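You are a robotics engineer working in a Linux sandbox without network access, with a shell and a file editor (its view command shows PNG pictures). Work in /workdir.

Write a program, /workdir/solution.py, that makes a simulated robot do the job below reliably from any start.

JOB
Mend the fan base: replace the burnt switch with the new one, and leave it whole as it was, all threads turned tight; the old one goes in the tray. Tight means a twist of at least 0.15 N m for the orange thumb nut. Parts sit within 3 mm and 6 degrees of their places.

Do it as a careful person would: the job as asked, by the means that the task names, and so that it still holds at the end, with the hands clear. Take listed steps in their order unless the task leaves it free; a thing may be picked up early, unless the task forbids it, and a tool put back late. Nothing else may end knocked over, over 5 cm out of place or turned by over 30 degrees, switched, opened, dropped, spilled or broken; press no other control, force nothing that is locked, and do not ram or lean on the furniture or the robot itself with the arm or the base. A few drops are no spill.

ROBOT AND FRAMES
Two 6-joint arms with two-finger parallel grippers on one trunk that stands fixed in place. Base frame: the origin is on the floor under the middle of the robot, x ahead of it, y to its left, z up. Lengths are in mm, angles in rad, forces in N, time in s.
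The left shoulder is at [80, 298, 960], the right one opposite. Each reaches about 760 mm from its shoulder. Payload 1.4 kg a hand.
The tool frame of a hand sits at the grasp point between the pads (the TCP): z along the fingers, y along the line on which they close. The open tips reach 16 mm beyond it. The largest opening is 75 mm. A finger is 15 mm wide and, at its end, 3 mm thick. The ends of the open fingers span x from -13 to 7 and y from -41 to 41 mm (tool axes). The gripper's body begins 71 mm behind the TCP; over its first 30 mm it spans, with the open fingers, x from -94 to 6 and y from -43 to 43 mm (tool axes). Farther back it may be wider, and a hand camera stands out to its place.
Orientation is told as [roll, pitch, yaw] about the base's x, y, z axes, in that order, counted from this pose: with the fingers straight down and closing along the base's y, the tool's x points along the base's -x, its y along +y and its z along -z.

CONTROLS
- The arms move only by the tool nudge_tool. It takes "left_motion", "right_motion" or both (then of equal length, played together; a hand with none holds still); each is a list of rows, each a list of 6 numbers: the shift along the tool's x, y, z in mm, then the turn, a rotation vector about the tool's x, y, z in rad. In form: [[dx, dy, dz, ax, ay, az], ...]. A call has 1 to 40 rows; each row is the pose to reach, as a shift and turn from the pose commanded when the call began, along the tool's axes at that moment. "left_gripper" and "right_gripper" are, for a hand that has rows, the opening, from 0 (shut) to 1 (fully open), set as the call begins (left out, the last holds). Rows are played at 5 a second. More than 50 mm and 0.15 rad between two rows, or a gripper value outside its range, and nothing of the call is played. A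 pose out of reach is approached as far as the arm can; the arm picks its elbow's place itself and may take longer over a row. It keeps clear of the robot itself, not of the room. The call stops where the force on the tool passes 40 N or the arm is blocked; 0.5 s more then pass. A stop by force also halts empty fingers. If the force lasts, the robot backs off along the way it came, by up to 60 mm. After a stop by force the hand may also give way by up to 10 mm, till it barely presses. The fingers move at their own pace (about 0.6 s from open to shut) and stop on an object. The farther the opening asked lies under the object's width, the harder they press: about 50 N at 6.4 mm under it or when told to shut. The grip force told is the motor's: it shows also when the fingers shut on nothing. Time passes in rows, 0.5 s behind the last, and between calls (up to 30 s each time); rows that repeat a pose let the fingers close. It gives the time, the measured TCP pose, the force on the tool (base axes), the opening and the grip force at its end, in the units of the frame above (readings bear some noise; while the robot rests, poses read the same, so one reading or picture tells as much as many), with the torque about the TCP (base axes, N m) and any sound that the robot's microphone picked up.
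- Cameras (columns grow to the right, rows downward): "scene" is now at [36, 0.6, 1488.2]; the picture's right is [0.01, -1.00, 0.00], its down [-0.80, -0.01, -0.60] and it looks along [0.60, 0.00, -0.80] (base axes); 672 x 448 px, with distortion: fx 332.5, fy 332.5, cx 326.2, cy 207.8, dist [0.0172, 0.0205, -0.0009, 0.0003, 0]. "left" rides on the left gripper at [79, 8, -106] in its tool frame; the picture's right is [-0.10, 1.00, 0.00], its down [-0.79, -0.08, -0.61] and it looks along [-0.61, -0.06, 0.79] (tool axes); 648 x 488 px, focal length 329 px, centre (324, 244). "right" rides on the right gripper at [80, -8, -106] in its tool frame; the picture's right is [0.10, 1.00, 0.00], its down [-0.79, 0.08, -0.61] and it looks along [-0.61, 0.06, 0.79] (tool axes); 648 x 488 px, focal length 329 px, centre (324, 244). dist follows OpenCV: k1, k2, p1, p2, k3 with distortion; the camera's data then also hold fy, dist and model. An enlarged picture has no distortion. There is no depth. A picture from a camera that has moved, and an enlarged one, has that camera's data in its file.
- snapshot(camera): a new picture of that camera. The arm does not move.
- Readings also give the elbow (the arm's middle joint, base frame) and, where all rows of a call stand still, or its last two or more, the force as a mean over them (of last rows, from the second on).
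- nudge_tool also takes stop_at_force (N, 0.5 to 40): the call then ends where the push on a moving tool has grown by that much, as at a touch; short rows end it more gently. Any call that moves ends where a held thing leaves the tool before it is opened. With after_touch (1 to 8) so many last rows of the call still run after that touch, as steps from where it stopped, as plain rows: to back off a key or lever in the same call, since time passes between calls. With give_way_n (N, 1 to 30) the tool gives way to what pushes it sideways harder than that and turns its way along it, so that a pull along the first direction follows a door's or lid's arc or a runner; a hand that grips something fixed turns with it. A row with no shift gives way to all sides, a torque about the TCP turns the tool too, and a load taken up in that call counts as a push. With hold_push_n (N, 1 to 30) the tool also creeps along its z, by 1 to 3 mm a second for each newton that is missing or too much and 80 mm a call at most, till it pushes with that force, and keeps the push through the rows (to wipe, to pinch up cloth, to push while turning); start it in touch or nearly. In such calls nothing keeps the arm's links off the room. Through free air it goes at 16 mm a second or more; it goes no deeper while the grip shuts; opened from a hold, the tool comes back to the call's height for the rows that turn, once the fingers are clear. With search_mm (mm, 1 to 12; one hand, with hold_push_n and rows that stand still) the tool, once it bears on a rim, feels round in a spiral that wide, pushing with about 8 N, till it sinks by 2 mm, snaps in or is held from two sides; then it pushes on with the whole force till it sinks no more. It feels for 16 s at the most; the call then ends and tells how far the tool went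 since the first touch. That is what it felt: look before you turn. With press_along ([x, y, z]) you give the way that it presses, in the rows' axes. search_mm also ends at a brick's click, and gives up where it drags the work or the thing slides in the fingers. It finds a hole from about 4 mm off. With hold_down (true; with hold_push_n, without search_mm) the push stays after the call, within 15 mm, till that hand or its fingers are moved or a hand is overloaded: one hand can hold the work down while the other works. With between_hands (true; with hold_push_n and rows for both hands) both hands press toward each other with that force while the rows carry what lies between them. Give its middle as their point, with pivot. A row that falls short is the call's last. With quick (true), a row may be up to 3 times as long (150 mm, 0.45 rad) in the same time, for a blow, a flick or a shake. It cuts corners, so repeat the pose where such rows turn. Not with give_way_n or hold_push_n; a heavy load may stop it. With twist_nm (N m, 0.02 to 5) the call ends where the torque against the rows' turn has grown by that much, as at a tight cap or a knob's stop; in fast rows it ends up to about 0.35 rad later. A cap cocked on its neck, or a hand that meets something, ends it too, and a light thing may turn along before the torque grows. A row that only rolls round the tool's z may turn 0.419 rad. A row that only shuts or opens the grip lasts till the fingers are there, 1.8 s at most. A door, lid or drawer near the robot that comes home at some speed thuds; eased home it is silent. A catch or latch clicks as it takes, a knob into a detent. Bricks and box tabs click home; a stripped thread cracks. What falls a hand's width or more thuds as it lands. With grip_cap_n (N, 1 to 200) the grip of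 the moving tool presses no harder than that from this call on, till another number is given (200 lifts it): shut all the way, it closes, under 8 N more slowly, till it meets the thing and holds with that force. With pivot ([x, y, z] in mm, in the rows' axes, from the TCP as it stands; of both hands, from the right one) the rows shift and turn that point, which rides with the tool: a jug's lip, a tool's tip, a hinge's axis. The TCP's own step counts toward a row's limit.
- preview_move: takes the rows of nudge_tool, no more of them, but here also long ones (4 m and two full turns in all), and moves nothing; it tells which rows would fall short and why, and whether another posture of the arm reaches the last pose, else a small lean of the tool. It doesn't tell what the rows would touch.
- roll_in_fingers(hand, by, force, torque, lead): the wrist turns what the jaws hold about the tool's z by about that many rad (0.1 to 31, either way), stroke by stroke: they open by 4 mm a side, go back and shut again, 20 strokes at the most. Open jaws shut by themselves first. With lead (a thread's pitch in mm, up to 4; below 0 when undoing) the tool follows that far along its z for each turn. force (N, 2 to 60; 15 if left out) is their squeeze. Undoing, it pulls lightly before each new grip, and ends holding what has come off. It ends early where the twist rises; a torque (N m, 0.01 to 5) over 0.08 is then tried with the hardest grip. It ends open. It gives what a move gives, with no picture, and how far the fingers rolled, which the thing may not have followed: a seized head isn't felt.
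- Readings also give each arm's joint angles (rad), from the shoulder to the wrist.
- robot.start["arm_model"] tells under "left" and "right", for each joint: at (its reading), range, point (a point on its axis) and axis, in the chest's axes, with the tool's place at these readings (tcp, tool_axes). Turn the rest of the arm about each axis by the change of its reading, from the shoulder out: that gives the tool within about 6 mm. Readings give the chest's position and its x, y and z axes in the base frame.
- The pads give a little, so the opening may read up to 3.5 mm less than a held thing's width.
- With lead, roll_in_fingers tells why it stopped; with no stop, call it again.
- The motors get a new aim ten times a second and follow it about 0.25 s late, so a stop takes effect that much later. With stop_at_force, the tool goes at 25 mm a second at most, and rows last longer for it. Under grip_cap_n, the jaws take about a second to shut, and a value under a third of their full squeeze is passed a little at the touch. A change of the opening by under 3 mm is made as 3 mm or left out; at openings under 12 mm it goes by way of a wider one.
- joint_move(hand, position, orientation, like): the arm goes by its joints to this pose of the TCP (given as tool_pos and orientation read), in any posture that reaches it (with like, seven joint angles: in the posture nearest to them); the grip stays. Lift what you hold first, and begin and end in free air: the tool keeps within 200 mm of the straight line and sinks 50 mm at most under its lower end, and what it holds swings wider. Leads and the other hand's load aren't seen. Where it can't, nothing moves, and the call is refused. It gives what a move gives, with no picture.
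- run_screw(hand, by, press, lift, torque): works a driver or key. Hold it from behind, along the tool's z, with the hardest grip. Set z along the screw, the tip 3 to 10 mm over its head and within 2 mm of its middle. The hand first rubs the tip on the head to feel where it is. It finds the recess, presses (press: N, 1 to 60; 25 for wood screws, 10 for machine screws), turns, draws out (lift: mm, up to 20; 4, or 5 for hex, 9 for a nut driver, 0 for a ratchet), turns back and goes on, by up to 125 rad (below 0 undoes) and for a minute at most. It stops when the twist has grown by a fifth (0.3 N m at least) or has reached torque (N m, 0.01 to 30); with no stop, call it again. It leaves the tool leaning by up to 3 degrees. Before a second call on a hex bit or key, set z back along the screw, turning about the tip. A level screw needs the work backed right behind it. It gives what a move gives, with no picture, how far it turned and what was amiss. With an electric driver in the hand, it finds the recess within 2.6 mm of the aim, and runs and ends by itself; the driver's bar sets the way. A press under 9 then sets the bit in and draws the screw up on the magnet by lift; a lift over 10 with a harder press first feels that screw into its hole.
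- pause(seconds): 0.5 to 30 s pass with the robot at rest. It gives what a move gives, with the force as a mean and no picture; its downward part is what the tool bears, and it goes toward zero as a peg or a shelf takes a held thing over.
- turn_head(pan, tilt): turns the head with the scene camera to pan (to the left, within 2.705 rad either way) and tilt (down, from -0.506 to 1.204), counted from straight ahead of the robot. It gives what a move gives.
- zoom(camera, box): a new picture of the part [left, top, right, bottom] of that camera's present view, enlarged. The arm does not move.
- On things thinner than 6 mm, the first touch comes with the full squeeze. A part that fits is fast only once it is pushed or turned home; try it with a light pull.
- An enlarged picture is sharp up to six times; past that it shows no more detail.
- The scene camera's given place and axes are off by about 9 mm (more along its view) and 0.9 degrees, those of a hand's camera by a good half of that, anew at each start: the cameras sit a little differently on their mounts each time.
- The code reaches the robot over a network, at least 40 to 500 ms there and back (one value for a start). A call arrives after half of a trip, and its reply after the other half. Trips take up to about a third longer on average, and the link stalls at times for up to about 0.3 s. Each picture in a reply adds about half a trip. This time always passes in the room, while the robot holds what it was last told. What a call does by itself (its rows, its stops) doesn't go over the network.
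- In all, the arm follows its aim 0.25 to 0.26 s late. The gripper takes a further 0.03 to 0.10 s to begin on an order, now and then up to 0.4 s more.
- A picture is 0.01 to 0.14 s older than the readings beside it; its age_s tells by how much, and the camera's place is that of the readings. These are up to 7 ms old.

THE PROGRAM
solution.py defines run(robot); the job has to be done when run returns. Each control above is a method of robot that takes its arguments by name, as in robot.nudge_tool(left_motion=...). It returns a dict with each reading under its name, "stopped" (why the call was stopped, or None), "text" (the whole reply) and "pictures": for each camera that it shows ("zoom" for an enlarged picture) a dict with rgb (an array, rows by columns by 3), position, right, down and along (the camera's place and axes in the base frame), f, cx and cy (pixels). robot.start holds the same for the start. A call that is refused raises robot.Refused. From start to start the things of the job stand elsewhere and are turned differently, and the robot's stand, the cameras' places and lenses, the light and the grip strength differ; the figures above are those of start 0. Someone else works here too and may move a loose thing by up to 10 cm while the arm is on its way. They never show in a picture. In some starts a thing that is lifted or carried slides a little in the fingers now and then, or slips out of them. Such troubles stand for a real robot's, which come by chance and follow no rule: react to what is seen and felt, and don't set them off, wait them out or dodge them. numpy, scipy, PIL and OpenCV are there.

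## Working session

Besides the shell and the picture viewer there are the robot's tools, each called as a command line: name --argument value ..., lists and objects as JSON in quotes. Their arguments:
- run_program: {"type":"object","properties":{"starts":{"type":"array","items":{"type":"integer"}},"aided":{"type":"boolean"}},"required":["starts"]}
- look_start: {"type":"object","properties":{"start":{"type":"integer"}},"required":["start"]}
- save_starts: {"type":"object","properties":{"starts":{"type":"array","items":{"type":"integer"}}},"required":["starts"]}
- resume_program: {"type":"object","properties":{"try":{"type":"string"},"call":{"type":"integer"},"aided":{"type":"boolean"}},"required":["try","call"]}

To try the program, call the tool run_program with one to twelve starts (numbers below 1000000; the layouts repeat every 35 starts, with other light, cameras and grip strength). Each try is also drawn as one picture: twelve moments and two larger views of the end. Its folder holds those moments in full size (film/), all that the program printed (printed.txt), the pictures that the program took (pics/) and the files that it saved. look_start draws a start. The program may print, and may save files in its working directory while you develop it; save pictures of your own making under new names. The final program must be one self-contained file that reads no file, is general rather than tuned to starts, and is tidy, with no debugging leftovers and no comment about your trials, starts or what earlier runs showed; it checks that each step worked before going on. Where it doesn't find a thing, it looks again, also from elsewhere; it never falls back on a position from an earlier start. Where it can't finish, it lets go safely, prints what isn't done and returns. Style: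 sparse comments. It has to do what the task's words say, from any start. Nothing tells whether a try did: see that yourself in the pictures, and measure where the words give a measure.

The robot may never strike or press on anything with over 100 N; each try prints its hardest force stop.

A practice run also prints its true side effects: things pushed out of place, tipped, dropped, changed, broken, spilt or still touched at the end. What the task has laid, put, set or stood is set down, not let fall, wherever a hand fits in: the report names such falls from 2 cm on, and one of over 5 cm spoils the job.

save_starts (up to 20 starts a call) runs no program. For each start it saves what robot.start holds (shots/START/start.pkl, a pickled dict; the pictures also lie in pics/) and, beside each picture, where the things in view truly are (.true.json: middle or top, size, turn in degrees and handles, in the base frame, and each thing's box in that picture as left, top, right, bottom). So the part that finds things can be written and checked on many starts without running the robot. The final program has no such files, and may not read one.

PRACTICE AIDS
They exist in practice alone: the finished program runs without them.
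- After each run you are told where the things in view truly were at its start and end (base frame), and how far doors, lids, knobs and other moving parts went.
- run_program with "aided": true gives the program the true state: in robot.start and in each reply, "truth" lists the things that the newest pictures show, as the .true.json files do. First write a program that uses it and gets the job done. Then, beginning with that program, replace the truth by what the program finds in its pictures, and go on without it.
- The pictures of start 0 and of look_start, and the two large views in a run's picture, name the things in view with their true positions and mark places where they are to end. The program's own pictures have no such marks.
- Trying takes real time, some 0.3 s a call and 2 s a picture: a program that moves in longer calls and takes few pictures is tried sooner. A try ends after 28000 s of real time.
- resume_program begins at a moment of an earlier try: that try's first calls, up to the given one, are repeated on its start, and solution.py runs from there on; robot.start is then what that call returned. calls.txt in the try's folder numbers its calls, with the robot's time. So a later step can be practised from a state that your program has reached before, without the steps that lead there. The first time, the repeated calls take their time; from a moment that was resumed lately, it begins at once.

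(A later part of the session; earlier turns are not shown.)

```bash
cd /workdir && cat src/f_arm.py src/g_room.py
```

```text
# ---------------------------------------------------------------- one arm

STIFFNESS = 2.4
MOST_TRIM = np.array([12, 12, 12, .06, .06, .06])


def convincing(fit):
    return fit.count > 24 and fit.share > (0.4 if fit.count > 40 else 0.75)


class Arm:
    """Moves an arm by true poses. Its readings are off by joint angles and a shift, which pictures keep track of."""

    def __init__(self, robot, hand):
        self.robot, self.hand = robot, hand
        self.mount = TOLD_MOUNT[hand]
        self.error = np.zeros(9)
        self.doubt = np.diag(np.square([.02, .02, .02, .04, .04, .04, 8, 8, 11]))
        self.fixed_at = None
        self.trim = np.zeros(6)
        self.heard = ''
        self.resting = False
        self.frame, self.aim, self.shunned = None, None, []
        self.take(robot.start)
        self.cmd = self.reading

    def take(self, reply):
        h = self.hand
        self.reply = reply  # DEV
        self.reading = pose(Rotation.from_euler('xyz', reply[h + '_orientation']).as_matrix() @ FINGERS_DOWN, reply[h + '_tool_pos'])
        self.width = reply[h + '_width']
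        self.force = np.array(reply.get(h + '_mean force', reply[h + '_wrist_force']), float)
        self.torque = np.array(reply[h + '_ft_torque'], float)
        self.heard += reply.get('heard') or ''

    def true_of(self, reading):
        return shift(*self.error[6:]) @ forward(self.hand, solve_arm(self.hand, reading) + self.error[:6])

    def joints_for(self, T, least_bend=0.):
        return solve_arm(self.hand, shift(*-self.error[6:]) @ T, least_bend) - self.error[:6]

    def pose_at(self, q):
        return shift(*self.error[6:]) @ forward(self.hand, q + self.error[:6])

    def reading_for(self, T):
        return forward(self.hand, self.joints_for(T))

    @property
    def pose(self):
        return self.true_of(self.reading)

    def spare(self, T):
        """The least travel that any joint has left at a pose; negative out of reach."""
        q = self.joints_for(T)
        return np.minimum(q - Q_LOW, Q_HIGH - q).min(-1)

    def rows(self, commands):
        return {self.hand + '_motion': [untwist(inv(self.cmd) @ P).tolist() for P in commands]}

    def send(self, commands, grip=None, **options):
        """Plays the commands; gives True if a twist stop that was asked for ended them."""
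        if grip is not None:
            options[self.hand + '_gripper'] = float(np.clip(grip / 75, 0, 1))
        self.resting = False
        for i in range(0, len(commands), 40):
            part = commands[i:i + 40]
            reply = self.robot.nudge_tool(**self.rows(part), **options)
            self.take(reply)
            short = any(key.startswith(self.hand) and 'out of reach' in key for key in reply)
            self.cmd = part[-1]
            trace('send', self, len(part), grip, options)  # DEV
            if reply['stopped'] or short:
                self.cmd = self.reading
                if 'twist_nm' in options and any(word in (reply['stopped'] or '') for word in ('twist', 'torque')):
                    return True
                self.trim = np.zeros(6)
                raise Trouble(f"the {self.hand} arm: {reply['stopped'] or 'out of reach'}")
        return False

    def follow(self, poses, grip=None, wait=0, rest=0, step=25., turn=0.12, **options):
        """Goes through true poses on straight lines, after wait rows and before rest rows of standing still."""
        commands, last = [self.cmd] * wait, self.cmd
        for T in poses:
            R = self.reading_for(T)
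            commands += between(last, pose(rot(self.trim[3:]) @ R[:3, :3], R[:3, 3] + self.trim[:3]), step, turn)
            last = commands[-1]
        return self.send(commands + [last] * rest, grip, **options)

    def shut(self, force):
        self.send([self.cmd] * 2, 0, grip_cap_n=force)

    def open(self, width):
        self.send([self.cmd] * 2, width)

    def miss(self, T):
        now = self.pose
        return np.r_[T[:3, 3] - now[:3, 3], rotvec(T[:3, :3] @ now[:3, :3].T)]

    def steer(self, T, gains):
        self.trim = np.clip(self.trim + np.multiply(gains, self.miss(T)), -MOST_TRIM, MOST_TRIM)

    def settle(self, T, near=0.7, top=9.):
        """Comes down to a pose in steps, so that the joints' friction acts one way, and steers by the readings."""
        for limit in (2 * near, np.inf):
            for k, height in enumerate([*np.linspace(top, 0, max(4, int(top / 6))), 0, 0]):
                self.follow([raised(T, height)], rest=int(k == 0))
                miss = self.miss(T)
                off, askew = np.abs(miss[:3]).max(), np.linalg.norm(miss[3:]) > DEG
                if height == 0 and off < near and not askew:
                    return
                self.steer(raised(T, height), 0.7 * np.array([1, 1, k > 0 and (height > 0 or miss[2] < 0)] + [askew] * 3))
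            if off < limit:
                return
            top = 9.

    def sink(self, T, depth, push, step=2.):
        """Goes down from T in steps until the upward force reaches push or something snaps; gives the pose then aimed at."""
        for down in np.arange(step, depth + step, step):
            height = self.pose[2, 3]
            self.follow([raised(T, -down)])
            if self.force[2] > push or 'snap' in self.heard:
                break
            if self.pose[2, 3] < height - step / 3:
                self.steer(T, [0.5, 0.5, 0, 0, 0, 0])
        return raised(T, -down)

    def pull(self, force):
        """Draws upward with no more than that force; gives whether the hand came up."""
        command, height = self.cmd, self.pose[2, 3]
        for up in np.arange(5, 24 + force / 1.5, 3):
            self.send([raised(command, up)])
            if self.force[2] < -force:
                break
            if self.pose[2, 3] > height + 6 and self.force[2] > -8:
                return True
        self.send([command])
        return False

    def relax(self):
        """Gives way until hardly any force is left."""
        for _ in range(4):
            self.send([shift(*np.clip(self.force / STIFFNESS, -15, 15)) @ self.cmd])
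            if np.linalg.norm(self.force) < 4.5:
                return

    def picture(self, box=None):
        if box is None:
            view = View(self.robot.snapshot(camera=self.hand)['pictures'][self.hand], self.frame)
        else:
            view = View(self.robot.zoom(camera=self.hand, box=box)['pictures']['zoom'], self.frame)
        self.reading = view.reading = view.told @ inv(TOLD_MOUNT[self.hand])
        view.cam = self.pose @ self.mount
        view.hand = placed(hand_solids(self.width), inv(self.mount))
        return view

    def close_up(self, P, margin):
        """An enlarged picture of some points in the room."""
        frame = copy.copy(self.frame)
        frame.cam = self.pose @ self.mount
        return self.picture(frame.box(P, margin))

    def calibrate(self, view):
        self.frame = view
        for _ in range(3):
            mount, share = find_mount(view, self.hand, self.width)
            trace('mount', self, mount, share)  # DEV
            if share > 0.5:
                self.mount = mount
                return True
            view = self.picture()
        return False

    def sight(self, view, shape, place, blockers, loose=np.zeros((6, 6)), good=convincing):
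        """Corrects the arm's error by a thing in the view, whose place is known but for the covariance loose.

        Gives where the thing then is, or None if it is not seen."""
        doubt = self.doubt.copy()
        if self.fixed_at is not None:
            d, a = gap(self.fixed_at, view.reading)
            doubt += np.diag(np.square([.003] * 6 + [0.7] * 3)) * (0.2 + min(d / 100 + a, 3.))
        tool = self.true_of(view.reading)
        q = solve_arm(self.hand, view.reading) + self.error[:6]
        J = -adjoint(inv(place) @ tool) @ np.c_[jacobian(self.hand, q), np.r_[tool[:3, :3].T, np.zeros((3, 3))]]
        own, back = J @ doubt @ J.T, inv(tool @ self.mount)
        fit = track(view, shape, back @ place, own + loose, placed(blockers, back))
        trace('sight', self, view, fit, back @ place, shape)  # DEV
        if not good(fit):
            return None
        place = place @ twist(loose @ np.linalg.solve(own + loose, untwist(inv(back @ place) @ fit.T)))
        for _ in range(3):
            seen = self.true_of(view.reading) @ self.mount @ fit.T
            self.error += doubt @ J.T @ np.linalg.solve(own, untwist(inv(place) @ seen))
        noise = np.linalg.inv(fit.info + 1e-9 * np.eye(6)) + loose + 1e-3 * own
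        self.doubt = np.linalg.inv(np.linalg.inv(doubt) + J.T @ np.linalg.solve(noise, J))
        self.fixed_at = view.reading
        view.cam = self.true_of(view.reading) @ self.mount
        return place


# ---------------------------------------------------------------- what is where

CELL = 2.
MAP_X, MAP_Y = np.arange(60, 860, CELL), np.arange(-820, 820, CELL)


def cells(P):
    """The map's cells under some points."""
    i, j = np.round((P[..., 0] - MAP_X[0]) / CELL).astype(int), np.round((P[..., 1] - MAP_Y[0]) / CELL).astype(int)
    return np.clip(i, 0, len(MAP_X) - 1), np.clip(j, 0, len(MAP_Y) - 1)


def footprint(solids):
    mask = np.zeros((len(MAP_X), len(MAP_Y)), np.uint8)
    for s in solids:
        cv2.fillConvexPoly(mask, cv2.convexHull(np.column_stack(cells(s.corners)[::-1]).astype(np.int32)), 1)
    return mask > 0


def blobs(mask, least=4):
    """The middles and areas of a mask's patches, the largest first."""
    _, _, stats, middles = cv2.connectedComponentsWithStats(mask.astype(np.uint8))
    return sorted([(m, s[4]) for m, s in zip(middles[1:], stats[1:]) if s[4] >= least], key=lambda b: -b[1])


def patches(mask, least, thinnest=4):
    """The separate parts of a mask on the map that have at least that area."""
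    labels, _ = ndimage.label(ndimage.binary_opening(mask, iterations=thinnest) if thinnest else mask)
    return [labels == k for k in np.flatnonzero(np.bincount(labels.ravel()) * CELL ** 2 >= least) if k]


def slab(P, height):
    """An upright solid over level points."""
    corners = cv2.approxPolyDP(cv2.convexHull(P[:, :2].astype(np.float32)), 2, True)[:, 0]
    return Solid([(x, y, P[0, 2] + z) for x, y in corners for z in (0, height)])


class Terrain:
    """The height of the table and of what stands on it."""

    def __init__(self, table, solids):
        self.widened = {}
        self.heights = np.full((len(MAP_X), len(MAP_Y)), table, np.float32)
        for s in solids:
            i, j = np.nonzero(footprint([s]))
            roof = s.planes[s.planes[:, 2] > 0.1]
            z = (-(np.c_[MAP_X[i], MAP_Y[j]] @ roof[:, :2].T + roof[:, 3]) / roof[:, 2]).min(1)
            self.heights[i, j] = np.maximum(self.heights[i, j], np.minimum(z, s.corners[:, 2].max()))

    def above(self, P, margin):
        """How high points are over all that is within the margin sideways."""
        if margin not in self.widened:
            disc = cv2.getStructuringElement(cv2.MORPH_ELLIPSE, (2 * round(margin / CELL) + 1,) * 2)
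            self.widened[margin] = cv2.dilate(self.heights, disc)
        return P[..., 2] - self.widened[margin][cells(P)]

    def gaps(self, poses, skin, margin):
        """The same for the lowest point of a skin, at each of many poses."""
        chunks = np.array_split(poses, 1 + len(poses) * len(skin) // 500000)
        return np.concatenate([self.above(skin @ T[:, :3, :3].transpose(0, 2, 1) + T[:, None, :3, 3], margin).min(1) for T in chunks])


class Room:
    """Keeps track of the things, by the head's camera and the hands'."""

    def __init__(self, robot):
        self.robot = robot
        self.arms = [Arm(robot, hand) for hand in SIDE]
        self.head = np.eye(4)
        self.frame = None
        self.table = shoulder('left')[2]
        self.bare = self.top = np.zeros((len(MAP_X), len(MAP_Y)), bool)
        self.base, self.tray = Thing('fan base', housing_shape()), Thing('tray', tray_shape())
        self.leaflet = Thing('leaflet', leaflet_shape())
        self.clutter = []
        self.nuts = [make_nut('near thumb nut'), make_nut('far thumb nut')]
        self.cover, self.battery = make_cover(), make_battery()
        self.burnt = make_switch('burnt switch', switch_shape('dark', 'dark', 'dark'), 'dark')
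        self.new = make_switch('new switch', switch_shape('blue', 'grey', 'red'), 'blue')
        self.new.seated, self.new.lost = False, True

    @property
    def parts(self):
        return self.nuts + [self.cover, self.battery, self.burnt, self.new]

    def standing(self, but=()):
        """The things whose places are known and that no hand holds."""
        loose = [p for p in self.parts if p.arm is None and not p.lost]
        return [t for t in [self.base, self.tray, self.leaflet] + self.clutter + loose if t not in but]

    def solids(self, but=()):
        return [s for thing in self.standing(but) for s in thing.solids]

    def trunk(self):
        """The robot's fixed parts, which the room's frame misses by as much as it misses the arms."""
        errors = [arm.error[6:] for arm in self.arms if arm.fixed_at is not None]
        return placed(TRUNK, shift(*0.7 * np.mean(errors or [np.zeros(3)], 0)))

    def terrain(self, but=()):
        return Terrain(self.table, self.solids(but) + self.trunk())

    def blockers(self, thing=None):
        """What may hide a thing."""
        held = [s for p in self.parts if p.arm and p is not thing for s in placed(p.shape.solids, p.arm.pose @ p.in_hand)]
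        return self.solids([thing]) + held

    def robot_solids(self):
        return TRUNK[:1] + TRUNK[2:] + [s for arm in self.arms for s in arm_solids(arm.hand, arm.pose)]

    def support(self, eye, ray, height, solids):
        """The first point on a ray that is no higher than height over the table or anything on it."""
        reach = min([s.entry(eye, ray[None], height)[0] for s in solids] + [(self.table + height - eye[2]) / min(ray[2], -1e-3)])
        return eye + reach * ray

    # ------------------------------------------------------------ the head's camera

    def scene(self, around=None, margin=20):
        if around is None:
            view = self.frame = View(self.robot.snapshot(camera='scene')['pictures']['scene'])
        else:
            view = View(self.robot.zoom(camera='scene', box=self.frame.box(around, margin))['pictures']['zoom'], self.frame)
        view.cam = view.told @ self.head
        return view

    def face(self, point):
        eye = self.frame.cam[:3, 3]
        down = np.arctan2(eye[2] - point[2], np.hypot(*point[:2]) - np.hypot(*eye[:2]))
        self.robot.turn_head(pan=float(np.arctan2(point[1], point[0])), tilt=float(np.clip(down - 0.1, 0.5, 1.1)))
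        return self.scene()

    def set_base(self, T):
        self.base.pose, self.table = T, T[2, 3]
        for nut, (x, y) in zip(self.nuts, STUDS):
            nut.home = T @ shift(x, y, 80)
        self.cover.home = T @ shift(z=80)
        self.battery.home = T @ shift(z=63)
        self.burnt.home = self.new.home = T @ SOCKET
        for part in self.parts:
            if part.seated:
                part.pose = part.home

    def base_in(self, view, sigmas):
        """The base's fit in a picture of the head's camera, which may be off by the sigmas."""
        T, back = inv(view.cam) @ self.base.pose, inv(view.cam)
        spread = spread_about(inv(T), sigmas) + np.diag(np.square([2, 2, 2, 1e-3, 1e-3, sigmas[3]]))
        return track(view, self.base.shape, T, spread, placed(self.blockers(self.base) + self.robot_solids(), back))

    def spot_base(self, view):
        """Looks for the base by its two thumb nuts."""
        best = (60, None)
        orange = [uv for uv, _ in blobs(view.tint('orange') > 0, 12)[:6]]
        across = np.subtract(STUDS[1], STUDS[0])
        for first, second in itertools.permutations(orange, 2):
            eye = view.cam[:3, 3]
            a, b = view.on_plane([first, second], eye[2] - 1) - eye
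            depth = np.linalg.norm(across) / np.linalg.norm(b - a)
            yaw = np.arctan2(*(b - a)[1::-1]) - np.arctan2(across[1], across[0])
            T = pose(rz(yaw), eye + depth * (a + b) / 2 - 88 * UP)
            if 400 < depth < 900 and T[:2, 0] @ T[:2, 3] > 0:
                self.set_base(T)
                fit = self.base_in(view, [3, 3, 12, .012, .012, .012])
                if fit.share > 0.45 and fit.count > best[0]:
                    best = (fit.count, levelled(view.cam @ fit.T))
        if best[1] is not None:
            self.set_base(best[1])
        return best[1] is not None

    def find_base(self):
        for pan in (None, 0., 0.6, -0.6, 1.2, -1.2):
            if pan is not None:
                self.robot.turn_head(pan=pan, tilt=0.9)
            if not self.spot_base(self.scene()) or not self.spot_base(self.face(self.base.pose[:3, 3])):
                continue
            view = self.scene(apply(self.base.pose, self.base.shape.corners))
            fit = self.base_in(view, [4, 4, 8, .012, .012, .012])
            if fit.share > 0.45:
                view.cam = pose(swing((view.cam @ fit.T)[:3, 2], UP) @ view.cam[:3, :3], view.cam[:3, 3])
                self.head = inv(view.told) @ view.cam
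                self.set_base(levelled(view.cam @ fit.T))
                return
        raise Trouble('the fan base is not to be seen')

    def obstacles(self, view, thing):
        """What may hide a thing from a view, in its camera's frame."""
        return placed(self.blockers(thing) + (self.trunk()[:1] if view.hand else self.robot_solids()), inv(view.cam))

    def search_table(self, view, thing, tries, blur):
        """Finds a thing that stands upright near one of the poses, by its rim."""
        back, others = inv(view.cam), self.obstacles(view, thing)
        scores = score_poses(view, thing.shape.rim.thinned(60), back @ tries, blur)
        best, least = (0.5, None), 60 if view.hand else 20
        for _ in range(4):
            T = tries[scores.argmax()]
            fit = track(view, thing.shape, back @ T, np.diag(np.square([5, 5, 2.5, .01, .01, .04])), others)
            if fit.count > least and fit.share > best[0]:
                best = (fit.share, levelled(view.cam @ fit.T))
            scores[np.linalg.norm(tries[:, :2, 3] - T[:2, 3], axis=1) < 15] = 0
        trace('search', thing, *best, view)  # DEV
        if best[1] is not None:
            thing.pose = raised(best[1], tries[0, 2, 3] - best[1][2, 3])
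        return best[1] is not None

    def find_moved(self, view, thing):
        """Finds a large thing on the table round the place where it was."""
        height = self.table - thing.shape.corners[:, 2].min()
        around = shift(*thing.pose[:2, 3], height) @ grid_moves(span(130, 5), span(130, 5), turns=np.arange(0, np.pi, 5 * DEG))
        room_left = ndimage.distance_transform_edt(self.top & ~footprint(self.base.solids)) * CELL
        tries = around[room_left[cells(around[:, :3, 3])] > 30]
        return len(tries) > 0 and self.search_table(view, thing, tries, round(max(1.5, 2.5 * view.f / gap(view.cam, thing.pose)[0]), 1))

    def find_tray(self, view):
        for uv, _ in blobs(view.tint('red') > 0, 100)[:3]:
            at = view.on_plane(uv, self.table + 15) - 15 * UP
            tries = shift(*at) @ grid_moves(span(48, 4), span(48, 4), turns=np.arange(0, np.pi, 5 * DEG))
            if np.linalg.norm(at[:2]) < 900 and self.search_table(view, self.tray, tries, 1.5):
                return True
        return False

    def find_leaflet(self, view):
        tries = self.base.pose @ grid_moves(np.arange(180, 420, 7), span(240, 7), turns=span(0.45, 0.03))
        if not self.search_table(view, self.leaflet, tries, 1.5):
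            self.leaflet.pose = None
            self.add_clutter(block(60, 350, 0, 265, (230, 0)).at(self.base.pose))

    def add_clutter(self, solid):
        self.clutter.append(Thing('obstacle', Shape([(solid, None)], 9), np.eye(4)))

    def map_table(self, view):
        """Marks where the bare table is seen, and takes other patches on it for low obstacles."""
        P = np.dstack(np.meshgrid(MAP_X, MAP_Y, [self.table], indexing='ij')).reshape(len(MAP_X), -1, 3)
        uv = view.pixel(P).astype(np.float32)
        hidden = view.mask(self.solids([self.new]) + self.robot_solids(), 2).astype(np.uint8)
        seen = view.inside(uv) & (cv2.remap(hidden, uv, None, cv2.INTER_NEAREST) == 0)
        r, g, b = (cv2.remap(np.ascontiguousarray(c), uv, None, cv2.INTER_LINEAR) for c in view.channels)
        around = seen & (np.linalg.norm(P - self.base.pose[:3, 3], axis=2) < 260)
        warm, green, light = (x - np.median(x[around]) for x in (ratio(r, b), ratio(g, r), np.log(g + 5)))
        bare = seen & (np.abs(warm) < 0.07) & (np.abs(green) < 0.05) & (np.abs(light) < 0.65)
        bare = np.any([patch for patch in patches(bare, 800) if (around & patch).sum() > 200], 0)
        self.top = footprint([slab(P[bare], 1)])
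        self.bare = ndimage.binary_fill_holes(bare)
        for hole in patches(self.bare & ~bare, 2200, 0):
            self.bare &= ~hole
        wood = seen & (warm > 0.14) & (light > -0.8) & (green < 0) & ndimage.binary_dilation(self.top, iterations=4)
        for patch in patches(wood, 400, 2):
            if patch.sum() * CELL ** 2 < 12000:
                self.add_clutter(slab(view.on_plane(view.pixel(P[patch]), self.table + 5) - 5 * UP, 11.5))
        for patch in patches(seen & (green > 0.1) & ~self.top, 8000):
            self.add_clutter(slab(P[patch], 100))

    def survey(self):
        self.find_base()
        self.clutter = []
        view = self.scene()
        self.find_leaflet(view)
        if not self.find_tray(view):
            sides = (self.face(apply(self.base.pose, [0, y, 0])) for y in (-400, 400))
            if not any(self.find_tray(side) for side in sides):
                raise Trouble('the tray is not to be seen')
            view = self.face(self.base.middle)
        self.map_table(view)

    # ------------------------------------------------------------ loose parts

    def hints(self, view, part):
        """Points where a part may lie, by patches of its colour that nothing known accounts for."""
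        others = self.solids([part])
        alike = [s for t in self.standing([part]) for s, c in zip(t.solids, t.shape.colours) if c == part.colour or t is self.leaflet]
        robot = self.robot_solids() if not view.hand else TRUNK[:1] + placed(view.hand, view.cam)
        mask = (view.tint(part.colour) > 0) & ~view.mask(alike + robot, 1 if part.colour != 'dark' else 3)
        uv = np.dstack(np.meshgrid(np.arange(view.w), np.arange(view.h)))
        mask &= (self.top | footprint(others))[cells(view.on_plane(uv, self.table + 10))] | view.mask(self.base.solids)
        if part.colour == 'dark':
            mask = ndimage.binary_opening(mask, iterations=1 if part.small else 2)
        found = []
        for middle, area in blobs(mask)[:40]:
            at = self.support(view.cam[:3, 3], view.cam[:3, :3] @ view.rays(middle), 8 if part.small else 15, others)
            size = area * (apply(inv(view.cam), at)[2] / view.f / part.shape.radius) ** 2
            if 0.08 < size < 6:
                away = 0 if part.pose is None else np.linalg.norm((at - part.middle)[:2])
                found.append((abs(np.log(size / 1.3)) + away / 100, at))
        return [at for _, at in sorted(found, key=lambda pair: pair[0])]

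    def unseen(self, view, part):
        """Points, apart from each other, where a part may lie hidden from the head's camera; the likeliest first."""
        P = np.dstack(np.meshgrid(MAP_X[::10], MAP_Y[::10], [0.], indexing='ij')).reshape(-1, 3)
        P[:, 2] = -self.terrain([part]).above(P, 0) + 10
        P = P[self.top[cells(P)] & (P[:, 2] < self.table + 50)]
        back = inv(view.cam)
        P = P[~view.shows(apply(back, P), placed(self.solids([part]) + self.robot_solids(), back))]
        last = self.base.middle if part.pose is None else part.middle
        points = []
        for at in P[np.argsort(np.linalg.norm((P - last)[:, :2], axis=1))]:
            if len(points) < 12 and all(np.linalg.norm(at - other) > 90 for other in points):
                points.append(at)
        return points

    def recognise(self, view, part, at):
        """The pose of a part that lies about at a point, whichever way up; None if it is not there."""
        back = inv(view.cam)
        others = self.obstacles(view, part)
        tries = []
        for rest in part.rests:
            alike = part.twins if abs(rest[2, 2]) > 0.99 else 1
            for yaw in np.arange(0, 2 * np.pi / alike - 1e-3, (15 if part.small else 10) * DEG):
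                R = rz(yaw) @ rest[:3, :3]
                tries.append(back @ pose(R, at - R @ part.shape.middle))
        ray = unit(apply(back, at))
        best = (0, None, 0, 0)
        for T in likely_poses(view, part.shape, tries, others):
            frame = inv(T) @ pose(swing(UP, ray), apply(T, part.shape.middle))
            spread = spread_about(frame, [1.5, 1.5, 5, .15, .15, .12] if part.small else [5, 5, 20, .12, .12, .08])
            fit = track(view, part.shape, T, spread, others)
            like = likeness(view, part.shape, fit.T, others)
            score = like + 0.7 * fit.share
            sure = fit.count > 20 and fit.share > 0.3 if part.small else fit.count > 60 and fit.share > 0.5
            if sure and like > (0.25 if part.colour == 'dark' else 0.45) and score > best[0]:
                best = (score, view.cam @ fit.T, like, fit.share)
        trace('recognise', part, view, *best)  # DEV
        if best[1] is None or part.pose is None:
            return best[1]
        return part.nearest_twin(best[1], part.pose)

    def note_seat(self, part):
        """Notes whether a part is in its seat, or a nut on its stud, by where it was seen."""
        if part in self.nuts:
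            off = part.middle - apply(part.home, part.shape.middle)
            part.seated = np.linalg.norm(off[:2]) < 4 and -4 < off[2] < 10 and abs(part.pose[2, 2]) > np.cos(10 * DEG)
            part.turns = np.clip(off[2] / PITCH, 0, THREAD)
        else:
            off = untwist(inv(part.home) @ part.nearest_twin(part.pose, part.home))
            # The housing's rim makes a seated cover look larger, and so nearer.
            high = 5 if part is self.cover else 2.5
            part.seated = np.linalg.norm(off[:2]) < 2.5 and abs(off[2]) < high and np.linalg.norm(off[3:]) < 4 * DEG
        if part.seated:
            part.pose = part.home

    def out_of_the_way(self, part):
        taken = self.base.solids + [s for other in self.parts if other is not part for s in other.reserved]
        return not (footprint(part.solids) & footprint(taken)).any()

    def in_tray(self, part):
        """Whether a part lies in the tray."""
        return part.arm is None and not part.lost and (np.abs(apply(inv(self.tray.pose), part.middle)) < (52, 38, 26)).all()

    def lying(self, part, T, within=10 * DEG, slack=9.):
        """The pose at rest on the table that is close to T, if there is one."""
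        middle = apply(T, part.shape.middle)
        for rest in part.rests:
            own = -rest[2, :3]
            if part.twins > 2 and abs(own[2]) < 0.5:
                own = -unit(T[2, :3] * [1, 1, 1e-6])
            down, height = T[:3, :3] @ own, apply(rest, part.shape.middle)[2]
            if -down[2] > np.cos(within) and abs(middle[2] - self.table - height) < slack:
                R = swing(down, -UP) @ T[:3, :3]
                return pose(R, np.r_[middle[:2], self.table + height] - R @ part.shape.middle)
        return None
```

```bash
cd /workdir && cat src/h_plan.py src/i_hands.py
```

```text
# ---------------------------------------------------------------- planning

ALL_ROUND = grid_moves(turns=np.arange(24) * 15 * DEG)
STOPOVER = 2.5
# For tight spots: the cost of a grip that is off the middle, shallower, rolled, or begun with less opening.
GRIP_CHANGES = [(abs(x) / 3 + 0.4 * z + abs(roll) / 0.1 + narrower / 6, shift(x, 0, 12 - z) @ pose(rx(roll)) @ shift(z=-12), narrower)
                for x, z, roll, narrower in itertools.product((0, 3, -3, 6, -6), (0, 2.5), (0, 0.14, -0.14), (0, 6))]


def ease(arm, terrain, tools, width, lift):
    """The cost of each tool pose; infinite where the arm cannot come down to it from lift above."""
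    cost = np.full(len(tools), np.inf)
    spare = np.minimum(arm.spare(tools), arm.spare(raised(tools, lift)) + 0.02)
    k = np.flatnonzero(spare > 0)
    skin, q = hand_skin(arm.hand, width), arm.joints_for(tools[k])
    tips, body = skin[skin[:, 2] > -12], skin[skin[:, 2] <= -12]
    wrist = tools[k, :3, 3] - tools[k, :3, :3] @ WRIST_TO_TCP
    pitch, azimuth = q[:, 1:4].sum(1) - np.pi / 2, -SIDE[arm.hand] * q[:, 0]
    hinge = wrist - WRIST * np.c_[np.cos(pitch) * np.cos(azimuth), np.cos(pitch) * np.sin(azimuth), -np.sin(pitch)]
    # A nearly straight elbow spoils the force readings.
    cost[k] = np.exp(-spare[k] / 0.09) + np.exp((0.56 - q[:, 2]) / 0.09)
    cost[k[np.minimum(terrain.above(wrist, 44), terrain.above(hinge, 44)) < 48]] = np.inf
    for points, margin, least, price in ((tips, 2, 0.5, np.inf), (body, 0, 0, np.inf), (body, 2, 2, 3), (tips, 6, 0.5, 0.5)):
        k = np.flatnonzero(np.isfinite(cost))
        cost[k[terrain.gaps(tools[k], points, margin) < least]] += price
    for margin, weight in ((6, 1.), (14, 0.5)):
        cost[k] += weight * np.exp(-np.maximum(terrain.gaps(tools[k], body, margin), -4) / 7)
    for T in arm.shunned:
        like = np.einsum('nij,ij->n', tools[:, :3, :3], T[:3, :3]) > 1 + 2 * np.cos(12 * DEG)
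        cost += 1.5 * (like & (np.linalg.norm(tools[:, :3, 3] - T[:3, 3], axis=1) < 40))
    return cost


def leaning(tools):
    return np.arccos(np.clip(-tools[..., 2, 2], -1, 1))


def route(arm, terrain, goal, skin):
    """Tool poses that lead to the goal, as low as they can and clear of everything."""
    start = arm.pose
    first, last = arm.joints_for(start), arm.joints_for(goal)
    count = int(2 + max(gap(start, goal)[0] / 18, np.abs(last - first).max() / 0.09))
    t = np.linspace(0, 1, count)[:, None]
    swept = np.array([arm.pose_at(q) for q in first + t * (last - first)])
    line = start[:3, 3] + t * (goal[:3, 3] - start[:3, 3])
    aside = np.cross(UP, line[-1] - line[0])
    best = (np.inf, None)
    for places in [swept[:, :3, 3]] + [line + bulge * np.sin(np.pi * t) * aside for bulge in (0, .2, -.2, .4, -.4)]:
        path = swept.copy()
        path[:, :3, 3] = places
        for _ in range(2):
            lowest = path[:, 2, 3] + np.maximum(22 - terrain.gaps(path, skin, 20), 0)
            path[:, 2, 3] = np.minimum(np.maximum.accumulate(lowest), np.maximum.accumulate(lowest[::-1])[::-1])
            q = np.clip(arm.joints_for(path, 0.4), Q_LOW - 0.05, Q_HIGH + 0.05)
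            path = np.array([arm.pose_at(row) for row in q])
        steps = np.linalg.norm(np.diff(np.r_[line[:1], path[:, :3, 3], line[-1:]], axis=0), axis=1)
        room = terrain.gaps(path, skin, 10).min()
        cost = steps.sum() + 3 * path[:, 2, 3].mean() + 40 * max(15 - room, 0) + 2 * (steps[0] + steps[-1])
        if room > 3 and np.abs(np.diff(q, axis=0)).max() < 0.35 and cost < best[0]:
            best = (cost, path)
    if best[1] is None:
        arm.shunned.append(goal)
        raise Trouble(f'the {arm.hand} hand finds no free way')
    return list(best[1])


def vantage(room, arm, point, distance, but=()):
    """A tool pose from which the hand's camera looks at a point from about that far."""
    toward = np.arctan2(*(point - shoulder(arm.hand))[1::-1])
    tries, costs = [], []
    for turn, lean, far in itertools.product(span(1.5, 0.25), np.arange(-0.5, 0.7, 0.1), (1, 1.25, 1.5, 1.8, 2.2)):
        R = tool_axes(toward + turn, lean)
        tries.append(pose(R, point - R @ (arm.mount[:3, 3] + far * distance * unit([-0.4, 0, 0.92]))))
        costs.append(far + 0.1 * abs(turn) + 0.3 * abs(lean))
    tries, terrain = np.array(tries), room.terrain()
    costs += ease(arm, terrain, tries, 75, 0) + 9 * (terrain.gaps(tries, hand_skin(arm.hand, 75), 20) < 25)
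    solids = room.solids(but)
    for k in np.argsort(costs)[:(costs < 9).sum()]:
        if not any(s.hides(apply(tries[k], arm.mount[:3, 3]), point[None])[0] for s in solids):
            return tries[k], costs[k]
    return None, np.inf


class Goal:
    """Poses at which a part may end, with their costs; suits tells which tool poses may leave it there."""

    def __init__(self, poses, costs=0., fine=False, suits=None):
        self.poses, self.costs, self.fine, self.suits = np.array(poses), np.zeros(len(poses)) + costs, fine, suits


def free_places(room, part, rests, wish, count):
    """Poses on the bare table, at the spots that cost least by their room and by wish, and those costs."""
    taken = room.solids([part]) + [s for other in room.parts if other is not part for s in other.reserved]
    room_left = ndimage.distance_transform_edt(room.bare & ~footprint(taken)) * CELL
    spots = np.dstack(np.meshgrid(MAP_X[::8], MAP_Y[::8], [room.table], indexing='ij')).reshape(-1, 3)
    inner = np.ptp(part.shape.corners[:, :2], axis=0).min() / 2
    free = room_left[cells(spots)] - inner
    reach = np.min([np.abs(np.linalg.norm((spots - shoulder(hand))[:, :2], axis=1) - 370) for hand in SIDE], 0)
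    brink = ndimage.distance_transform_edt(room.top)[cells(spots)] * CELL - inner
    costs = np.where(free > 12, wish(spots) + np.exp(-free / 30) + 2.5 * np.exp(-brink / 35) + (reach / 260) ** 4, np.inf)
    chosen = []
    for k in np.argsort(costs)[:np.isfinite(costs).sum()]:
        if len(chosen) < count and all(np.linalg.norm(spots[k] - spots[other]) > 40 for other in chosen):
            chosen.append(k)
    poses, prices = [], []
    for rest in rests:
        rest = shift(*-apply(rest, part.shape.middle)[:2]) @ rest
        for k, T in itertools.product(chosen, ALL_ROUND @ rest):
            T = shift(*spots[k]) @ T
            if room_left[cells(apply(T, part.skin))].min() > 8:
                poses.append(T)
                prices.append(costs[k])
    return np.reshape(poses, (-1, 4, 4)), np.array(prices)


class Plan:
    """The cheapest way to get a part to its goal, putting it down in between for another grip or hand if need be."""

    def __init__(self, room, part, goal, but=()):
        self.room, self.arms, self.part, self.goal = room, room.arms, part, goal
        self.terrain = room.terrain([part, *but])
        self.usable = np.where(part.usable, 0, np.inf)
        self.held = (self.costs(goal.poses, goal.fine, goal.suits) + goal.costs[:, None, None]).min(0, initial=np.inf) + self.usable
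        self.stops = None

    def add_stops(self):
        """Works out the cost of going on from each stopover, and lowers that of holding the part by each grip."""
        if self.stops is not None:
            return
        part, ends = self.part, (self.part.middle, self.goal.poses[self.goal.costs.argmin(), :3, 3])
        self.stops, prices = free_places(self.room, part, part.rests[:3], lambda P: sum(np.linalg.norm(P - e, axis=1) for e in ends) / 900, 36)
        self.slack = np.array([part.slack_at(T) for T in self.stops])
        take = self.costs(self.stops)
        rings = take.reshape(len(take), len(self.arms), -1, part.ring)
        give = np.min([np.roll(rings, k, 3).reshape(take.shape) + self.tilting(k * part.step, 0)[:, None, None] for k in range(-2, 3)], 0)
        for _ in range(3):
            self.onward = STOPOVER + prices + (take + self.held).min((1, 2))
            self.held = np.minimum(self.held, (give + self.onward[:, None, None]).min(0, initial=np.inf) + self.usable)

    def tilting(self, angle, more):
        return np.where(abs(angle) <= self.slack + more, 0.4 * (angle / self.slack) ** 2, np.inf)

    def price(self, arm, tools, opening, fine, suits):
        """The cost of holding the part with the tool at each pose."""
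        cost = np.full(len(tools), np.inf)
        k = (np.abs(tools[:, 2, 1]) < 0.45) & (tools[:, 2, 2] < -0.45)
        if suits is not None:
            k[k] = suits(arm, tools[k])
        cost[k] = ease(arm, self.terrain, tools[k], opening, self.part.lift if fine else 40)
        return cost + (3 if fine else 0.5) * leaning(tools) ** 2 + 3 * tools[:, 2, 1] ** 2

    def costs(self, poses, fine=False, suits=None, change=np.eye(4), narrower=0):
        """By pose, arm and grip."""
        part = self.part
        costs = np.empty((len(poses), len(self.arms), len(part.grips)))
        for (a, arm), width in itertools.product(enumerate(self.arms), set(part.widths)):
            k = part.widths == width
            tools = (poses[:, None] @ (part.grips[k] @ change)).reshape(-1, 4, 4)
            costs[:, a, k] = self.price(arm, tools, part.opening(width) - narrower, fine, suits).reshape(len(poses), k.sum())
        return costs + (part.widths != part.widths[0]) * (3 if fine else 0.1)

    def grip(self):
        """The arm, the grip, its width and the opening with which to take the part from where it lies."""
        part = self.part
        take = self.costs(part.pose[None], part.seated)[0]
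        if not (take + self.held).min() < (take + self.usable).min() + self.held.min() + STOPOVER:
            self.add_stops()
        best = (np.inf, None)
        for penalty, change, narrower in GRIP_CHANGES[:None if part.small and not part.seated else 1]:
            if penalty + self.held.min() < best[0]:
                costs = self.costs(part.pose[None], part.seated, None, change, narrower)[0] + self.held + penalty
                a, g = np.unravel_index(costs.argmin(), costs.shape)
                if costs[a, g] < best[0]:
                    best = (costs[a, g], self.arms[a], part.grips[g] @ change, part.widths[g], part.opening(part.widths[g]) - narrower)
        if best[1] is None:
            raise Trouble(f'no hand can take the {part.name} to its place')
        trace('plan', self, *best)  # DEV
        return best[1:]

    def place(self):
        """Where to put the part that a hand holds, and whether that is the goal."""
        part, goal = self.part, self.goal
        grip = inv(part.in_hand)
        ends = self.price(part.arm, goal.poses @ grip, part.opening(part.width), goal.fine, goal.suits) + goal.costs
        best = (ends.min(), goal.poses[ends.argmin()], True)
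        if best[0] < self.held.min() + STOPOVER:
            return best[1:]
        self.add_stops()
        for angle in span(2 * part.step, part.step / 2):
            point = shift(*apply(part.in_hand, part.shape.middle))
            tools = self.stops @ grip @ point @ pose(ry(angle)) @ inv(point)
            costs = self.price(part.arm, tools, part.opening(part.width), False, None) + self.tilting(angle, 2 * DEG) + self.onward
            if costs.min(initial=np.inf) < best[0]:
                best = (costs.min(), tools[costs.argmin()] @ part.in_hand, False)
        if not np.isfinite(best[0]):
            raise Trouble(f'there is no place for the {part.name}')
        return best[1:]


def parking(room, part):
    """Places on the table for a part that is taken off the base."""
    def wish(P):
        crowd = sum(np.exp(-(np.linalg.norm(P - t.middle, axis=1) - part.shape.radius) / 70) for t in (room.new, room.tray) if t.pose is not None)
        return np.linalg.norm(P - part.home[:3, 3], axis=1) / 250 + 2 * crowd

    poses, costs = free_places(room, part, part.rests[:1], wish, 30)
    if len(poses) == 0:
        raise Trouble(f'there is no room for the {part.name}')
    return Goal(poses, costs)


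def tray_floor(room, part):
    spots = room.tray.pose @ grid_moves((0, -22, 22), zs=[4])
    rests = [shift(*-apply(rest, part.shape.middle)[:2]) @ rest for rest in part.rests]
    return Goal([S @ T @ rest for S in spots for T in ALL_ROUND for rest in rests], np.repeat([0, 0.5, 0.5], len(ALL_ROUND) * len(rests)))


def in_seat(room, part):
    return Goal([part.home @ pose(rz(2 * np.pi * k / part.twins)) for k in range(part.twins)], fine=True)


def stroke_for(room, nut):
    """The arm that turns a nut best, and the tool poses of its anticlockwise stroke."""
    terrain, step = room.terrain([nut]), 8 * DEG
    best = (np.inf, None, None)
    for arm, g in itertools.product(room.arms, range(-8, 7)):
        tools = nut.home @ grid_moves(turns=np.arange(90) * step) @ nut.grips[g % nut.ring]
        costs = ease(arm, terrain, tools, nut.opening(nut.widths[0]), 18) / 2 + 2 * leaning(tools) ** 2
        for i, n in itertools.product(range(45), range(5, 26)):
            cost = costs[i:i + n].max() + 2 / ((n - 1) * step)
            if cost < best[0]:
                best = (cost, arm, tools[i:i + n])
    if best[1] is None:
        raise Trouble(f'no hand can turn the {nut.name}')
    return best[1:]


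def sweep(stroke):
    """The anticlockwise turns that a stroke makes."""
    return (len(stroke) - 1) * heading(stroke[1] @ inv(stroke[0])) / (2 * np.pi)


def about(nut, angles):
    """The motions that turn things about a nut's stud."""
    return nut.home @ grid_moves(turns=angles) @ inv(nut.home)


def on_stud(room, nut):
    """The nut on its stud, held so that the hand can go on clockwise."""
    terrain = room.terrain([nut])

    def suits(arm, tools):
        return np.all([ease(arm, terrain, M @ tools, nut.opening(nut.widths[0]), 18) < 4 for M in about(nut, [-24 * DEG, -48 * DEG])], 0)

    return Goal(nut.home @ grid_moves(turns=np.arange(45) * 8 * DEG), suits=suits)


# ---------------------------------------------------------------- handling parts

def loose_at(thing, sigmas):
    """The covariance of a thing's pose, from sigmas along and about the room's axes through its middle."""
    return spread_about(inv(thing.pose) @ shift(*thing.middle), sigmas)


class Hands:
    """Finds, takes, carries and puts down parts, with one arm at a time."""

    def __init__(self, room):
        self.room = room

    def load(self, arm):
        return next((part for part in self.room.parts if part.arm is arm), None)

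    def travel(self, arm, goal, opening=None):
        part, skin = self.load(arm), hand_skin(arm.hand, max(arm.width, opening or 0))
        if part:
            skin = np.r_[skin, apply(part.in_hand, part.skin)]
        path = route(arm, self.room.terrain(), goal, skin)
        arm.trim, arm.aim = np.zeros(6), goal
        arm.follow(path[:1] + path + path[-1:] + [goal], opening, rest=1, step=22, turn=0.14)

    def rest(self, arm):
        if not arm.resting:
            self.travel(arm, arm.pose_at(Q_REST))
            arm.resting = True

    def use(self, arm):
        """Gets the other arm out of the way; an arm's first task is to see how it stands to the base."""
        room = self.room
        for other in room.arms:
            if other is not arm:
                self.rest(other)
        if arm.fixed_at is None:
            tool, _ = vantage(room, arm, apply(room.base.pose, [0, 0, 80]), 250, [room.base] + room.parts)
            if tool is not None:
                self.travel(arm, tool, 75)
                if not self.orient(arm):
                    raise Trouble(f'the {arm.hand} hand does not see the base')

    # ------------------------------------------------------------ looking

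    def orient(self, arm, view=None):
        base = self.room.base
        return arm.sight(view or arm.picture(), base.shape, base.pose, self.room.blockers(base)) is not None

    def found(self, part, T, doubt):
        level = self.room.lying(part, T)
        part.pose, part.lost, part.doubt = T if level is None else level, False, doubt
        self.room.note_seat(part)

    def spot(self, view, part, close_up, doubt):
        """Looks for a part in a picture, and in enlarged parts of it."""
        room = self.room
        if not part.small and room.find_moved(view, part):
            self.found(part, part.pose, doubt)
            return True
        for at in room.hints(view, part)[:3] if part.small or not view.hand else []:
            T = room.recognise(close_up([at], 1.8 * part.shape.radius), part, at)
            if T is not None:
                self.found(part, T, doubt)
                return True
        return False

    def look_for(self, arm, part):
        view = arm.picture()
        self.orient(arm, view)
        return self.spot(view, part, arm.close_up, 4)

    def look_at(self, point, part):
        """Looks for a part round a point, with the hand that gets the better view."""
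        views = [(arm, *vantage(self.room, arm, point, 190 if part.small else 280, [part])) for arm in self.room.arms]
        arm, tool, _ = min(views, key=lambda view: view[2])
        if tool is None:
            return False
        self.use(arm)
        self.travel(arm, tool, 75)
        return self.look_for(arm, part)

    def search(self, part):
        """Looks for a part with the hand that is out, then with the head, then in the places that the head cannot see."""
        room = self.room
        if any(self.look_for(arm, part) for arm in room.arms if not arm.resting):
            return
        for arm in room.arms:
            self.rest(arm)
        view = room.face(room.base.middle if part.pose is None else part.middle)
        if self.spot(view, part, room.scene, 7):
            if part.small:
                self.look_at(part.middle, part)
        elif not any(self.look_at(point, part) for point in room.hints(view, part)[:4] + room.unseen(view, part)):
            raise Trouble(f'the {part.name} is not to be found')

    def locate(self, arm, part, within):
        """Sees just where a part lies that is expected within so many mm."""
        room = self.room
        self.orient(arm)
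        view = arm.close_up(apply(part.pose, part.shape.corners), 8 + 2.5 * within)
        level, turn = room.lying(part, part.pose, 2 * DEG, 1) is not None, min(within / part.shape.radius, 0.12)
        loose = loose_at(part, [within, within] + ([0.3, .004, .004] if level else [within, turn, turn]) + [turn])
        T = arm.sight(view, part.shape, part.pose, room.blockers(part), loose, lambda fit: part.matches(view, fit, room.obstacles(view, part)))
        if T is not None:
            level = room.lying(part, T, 4 * DEG, 3)
            part.pose, part.doubt = T if level is None else level, 4
        elif not self.look_for(arm, part):
            part.lost = True
            raise Trouble(f'the {part.name} is not where it was')

    def locate_tray(self, arm):
        """Sees just where the tray stands, and gives how it has moved."""
        room, tray, before = self.room, self.room.tray, self.room.tray.pose
        view = arm.picture()
        T = arm.sight(view, tray.shape, tray.pose, room.blockers(tray), loose_at(tray, [5, 5, 1, .004, .004, .04]))
        if T is not None:
            tray.pose = raised(levelled(T), room.table - T[2, 3])
            return tray.pose @ inv(before)
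        if not room.find_moved(view, tray):
            self.rest(arm)
            room.find_tray(room.face(tray.middle))
        raise Trouble('the tray is not where it was')

    def measure(self, part):
        """Sees how a part sits in the fingers."""
        arm = part.arm
        view = arm.close_up(apply(arm.pose @ part.in_hand, part.shape.corners), 10)
        pads = inv(part.in_hand) @ shift(z=8)
        for wide in (1, 3):
            spread = spread_about(pads, np.array([1.5 * wide, 0.4, 1.5 * wide, .012, .06 * wide, .012]))
            fit = track(view, part.shape, inv(arm.mount) @ part.in_hand, spread)
            trace('measure', part, view, fit)  # DEV
            if part.matches(view, fit):
                part.in_hand = arm.mount @ fit.T
                return True
        return False

    def observe(self, part):
        """Sees how a held part stands to the base."""
        arm, room = part.arm, self.room
        oriented = self.orient(arm)
        self.measure(part)
        return oriented

    def observe_from_above(self, part, height_doubt=1.5):
        """The same with the head's camera, for a part that hides the base from the hand's."""
        room, T = self.room, part.arm.pose @ part.in_hand
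        if not room.frame.inside(room.frame.pixel(T[:3, 3]), 90):
            room.face(room.base.middle)
        view = room.scene(np.r_[apply(T, part.shape.corners), apply(room.base.pose, room.base.shape.corners)], 10)
        spread = spread_about(inv(T) @ shift(*T[:3, 3]), [2.5, 2.5, height_doubt, .008, .008, .02])
        back = inv(view.cam)
        fit = track(view, part.shape, back @ T, spread, placed(room.robot_solids(), back))
        trace('above', part, view, fit)  # DEV
        if fit.count > 30 and fit.share > 0.35:
            part.in_hand = inv(part.arm.pose) @ view.cam @ fit.T

    # ------------------------------------------------------------ taking and letting go

    def headroom(self, part, tool):
        """How far the tool has to rise for its tips to be over the part."""
        return apply(part.pose, part.shape.corners)[:, 2].max() - apply(tool, [1, 0, 16])[2] + 4

    def check_grip(self, arm, part, width):
        if not -4.5 < arm.width - width < 1.3:
            raise Trouble(f'the fingers missed the {part.name}')

    def between_pads(self, arm, part, T):
        """A part's pose in the tool frame, once the pads have shut on it at T."""
        held = inv(arm.pose) @ T
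        axis = np.eye(3)[np.abs(held[1, :3]).argmax()] if part.twins < 3 else unit(held[1, :3] * [1, 1, 0] + [0, 0, round(held[1, 2])])
        centre = part.grip_centre(axis)
        R = swing(held[:3, :3] @ axis * np.sign(held[1, :3] @ axis), Y_AXIS) @ held[:3, :3]
        return pose(R, apply(held, centre) * [1, 0, 1] - R @ centre)

    def hold(self, arm, part, in_hand, width):
        part.arm, part.in_hand, part.width, part.seated, part.lost = arm, in_hand, width, False, False

    def take(self, part, arm, grip, width, opening):
        """Picks a part up; False if it lies so far from where it was thought that the grip has to be chosen anew."""
        self.use(arm)
        planned = part.pose
        over = self.headroom(part, planned @ grip)
        self.travel(arm, raised(planned @ grip, over + 22), opening)
        for height, within in ((over, part.doubt), (0, 2)):
            if not part.seated:
                self.locate(arm, part, within)
            elif not self.orient(arm):
                raise Trouble('the base is not to be seen')
            moved, turned_by = gap(planned, part.pose)
            if moved > 7 or turned_by > 7 * DEG:
                return False
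            arm.aim = part.pose @ grip
            arm.settle(raised(arm.aim, height), 1.2 if height else 0.7, 9 if height else over)
        arm.shut(part.squeeze)
        self.check_grip(arm, part, width)
        held = self.between_pads(arm, part, part.pose)
        if not arm.pull(32):
            raise Trouble(f'the {part.name} does not come loose')
        self.hold(arm, part, held, width)
        arm.follow([raised(arm.aim, part.lift)], rest=1, step=8)
        self.measure(part)
        return True

    def let_go(self, part):
        arm = part.arm
        arm.relax()
        part.pose = arm.pose @ part.in_hand
        arm.open(part.opening(part.width))
        part.arm = None
        arm.follow([raised(arm.pose, self.headroom(part, arm.pose) + 12)], rest=1, step=8)

    def put_down(self, part, target, in_tray=False):
        arm, room = part.arm, self.room
        self.travel(arm, raised(target, 45 if in_tray else 25) @ inv(part.in_hand))
        self.observe(part)
        if in_tray:
            target = self.locate_tray(arm) @ target
        arm.aim = target @ inv(part.in_hand)
        if not np.isfinite(ease(arm, room.terrain(), raised(arm.aim, 3)[None], part.opening(part.width), 20)[0]):
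            raise Trouble(f'the {part.name} has slid in the fingers')
        arm.settle(raised(arm.aim, 8), 2)
        arm.sink(raised(arm.aim, 8), 30, 4)
        if arm.force[2] < 4 or (arm.pose @ part.in_hand)[2, 3] > target[2, 3] + 9:
            raise Trouble(f'the {part.name} did not meet the table where expected')
        self.let_go(part)
        level = room.lying(part, part.pose, 25 * DEG)
        part.pose = part.pose if level is None or in_tray else level
        self.locate(arm, part, 3)

    def recover(self):
        """Gets the hand that is out into free air, and notes if it has lost what it held."""
        for arm in self.room.arms:
            part = self.load(arm)
            if arm.resting:
                continue
            if arm.aim is not None:
                arm.shunned.append(arm.aim)
            try:
                if part:
                    arm.shut(part.squeeze)
                if part and abs(arm.width - part.width) > 5:
                    part.pose, part.arm, part.lost = arm.pose @ part.in_hand, None, True
                if not self.load(arm):
                    arm.open(min(75, max(arm.width + 10, 30)))
                if arm.pose[2, 3] < self.room.table + 170 and arm.pull(32):
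                    arm.follow([raised(arm.pose, 20)], rest=1, step=8)
            except Trouble as trouble:
                print(trouble)
```

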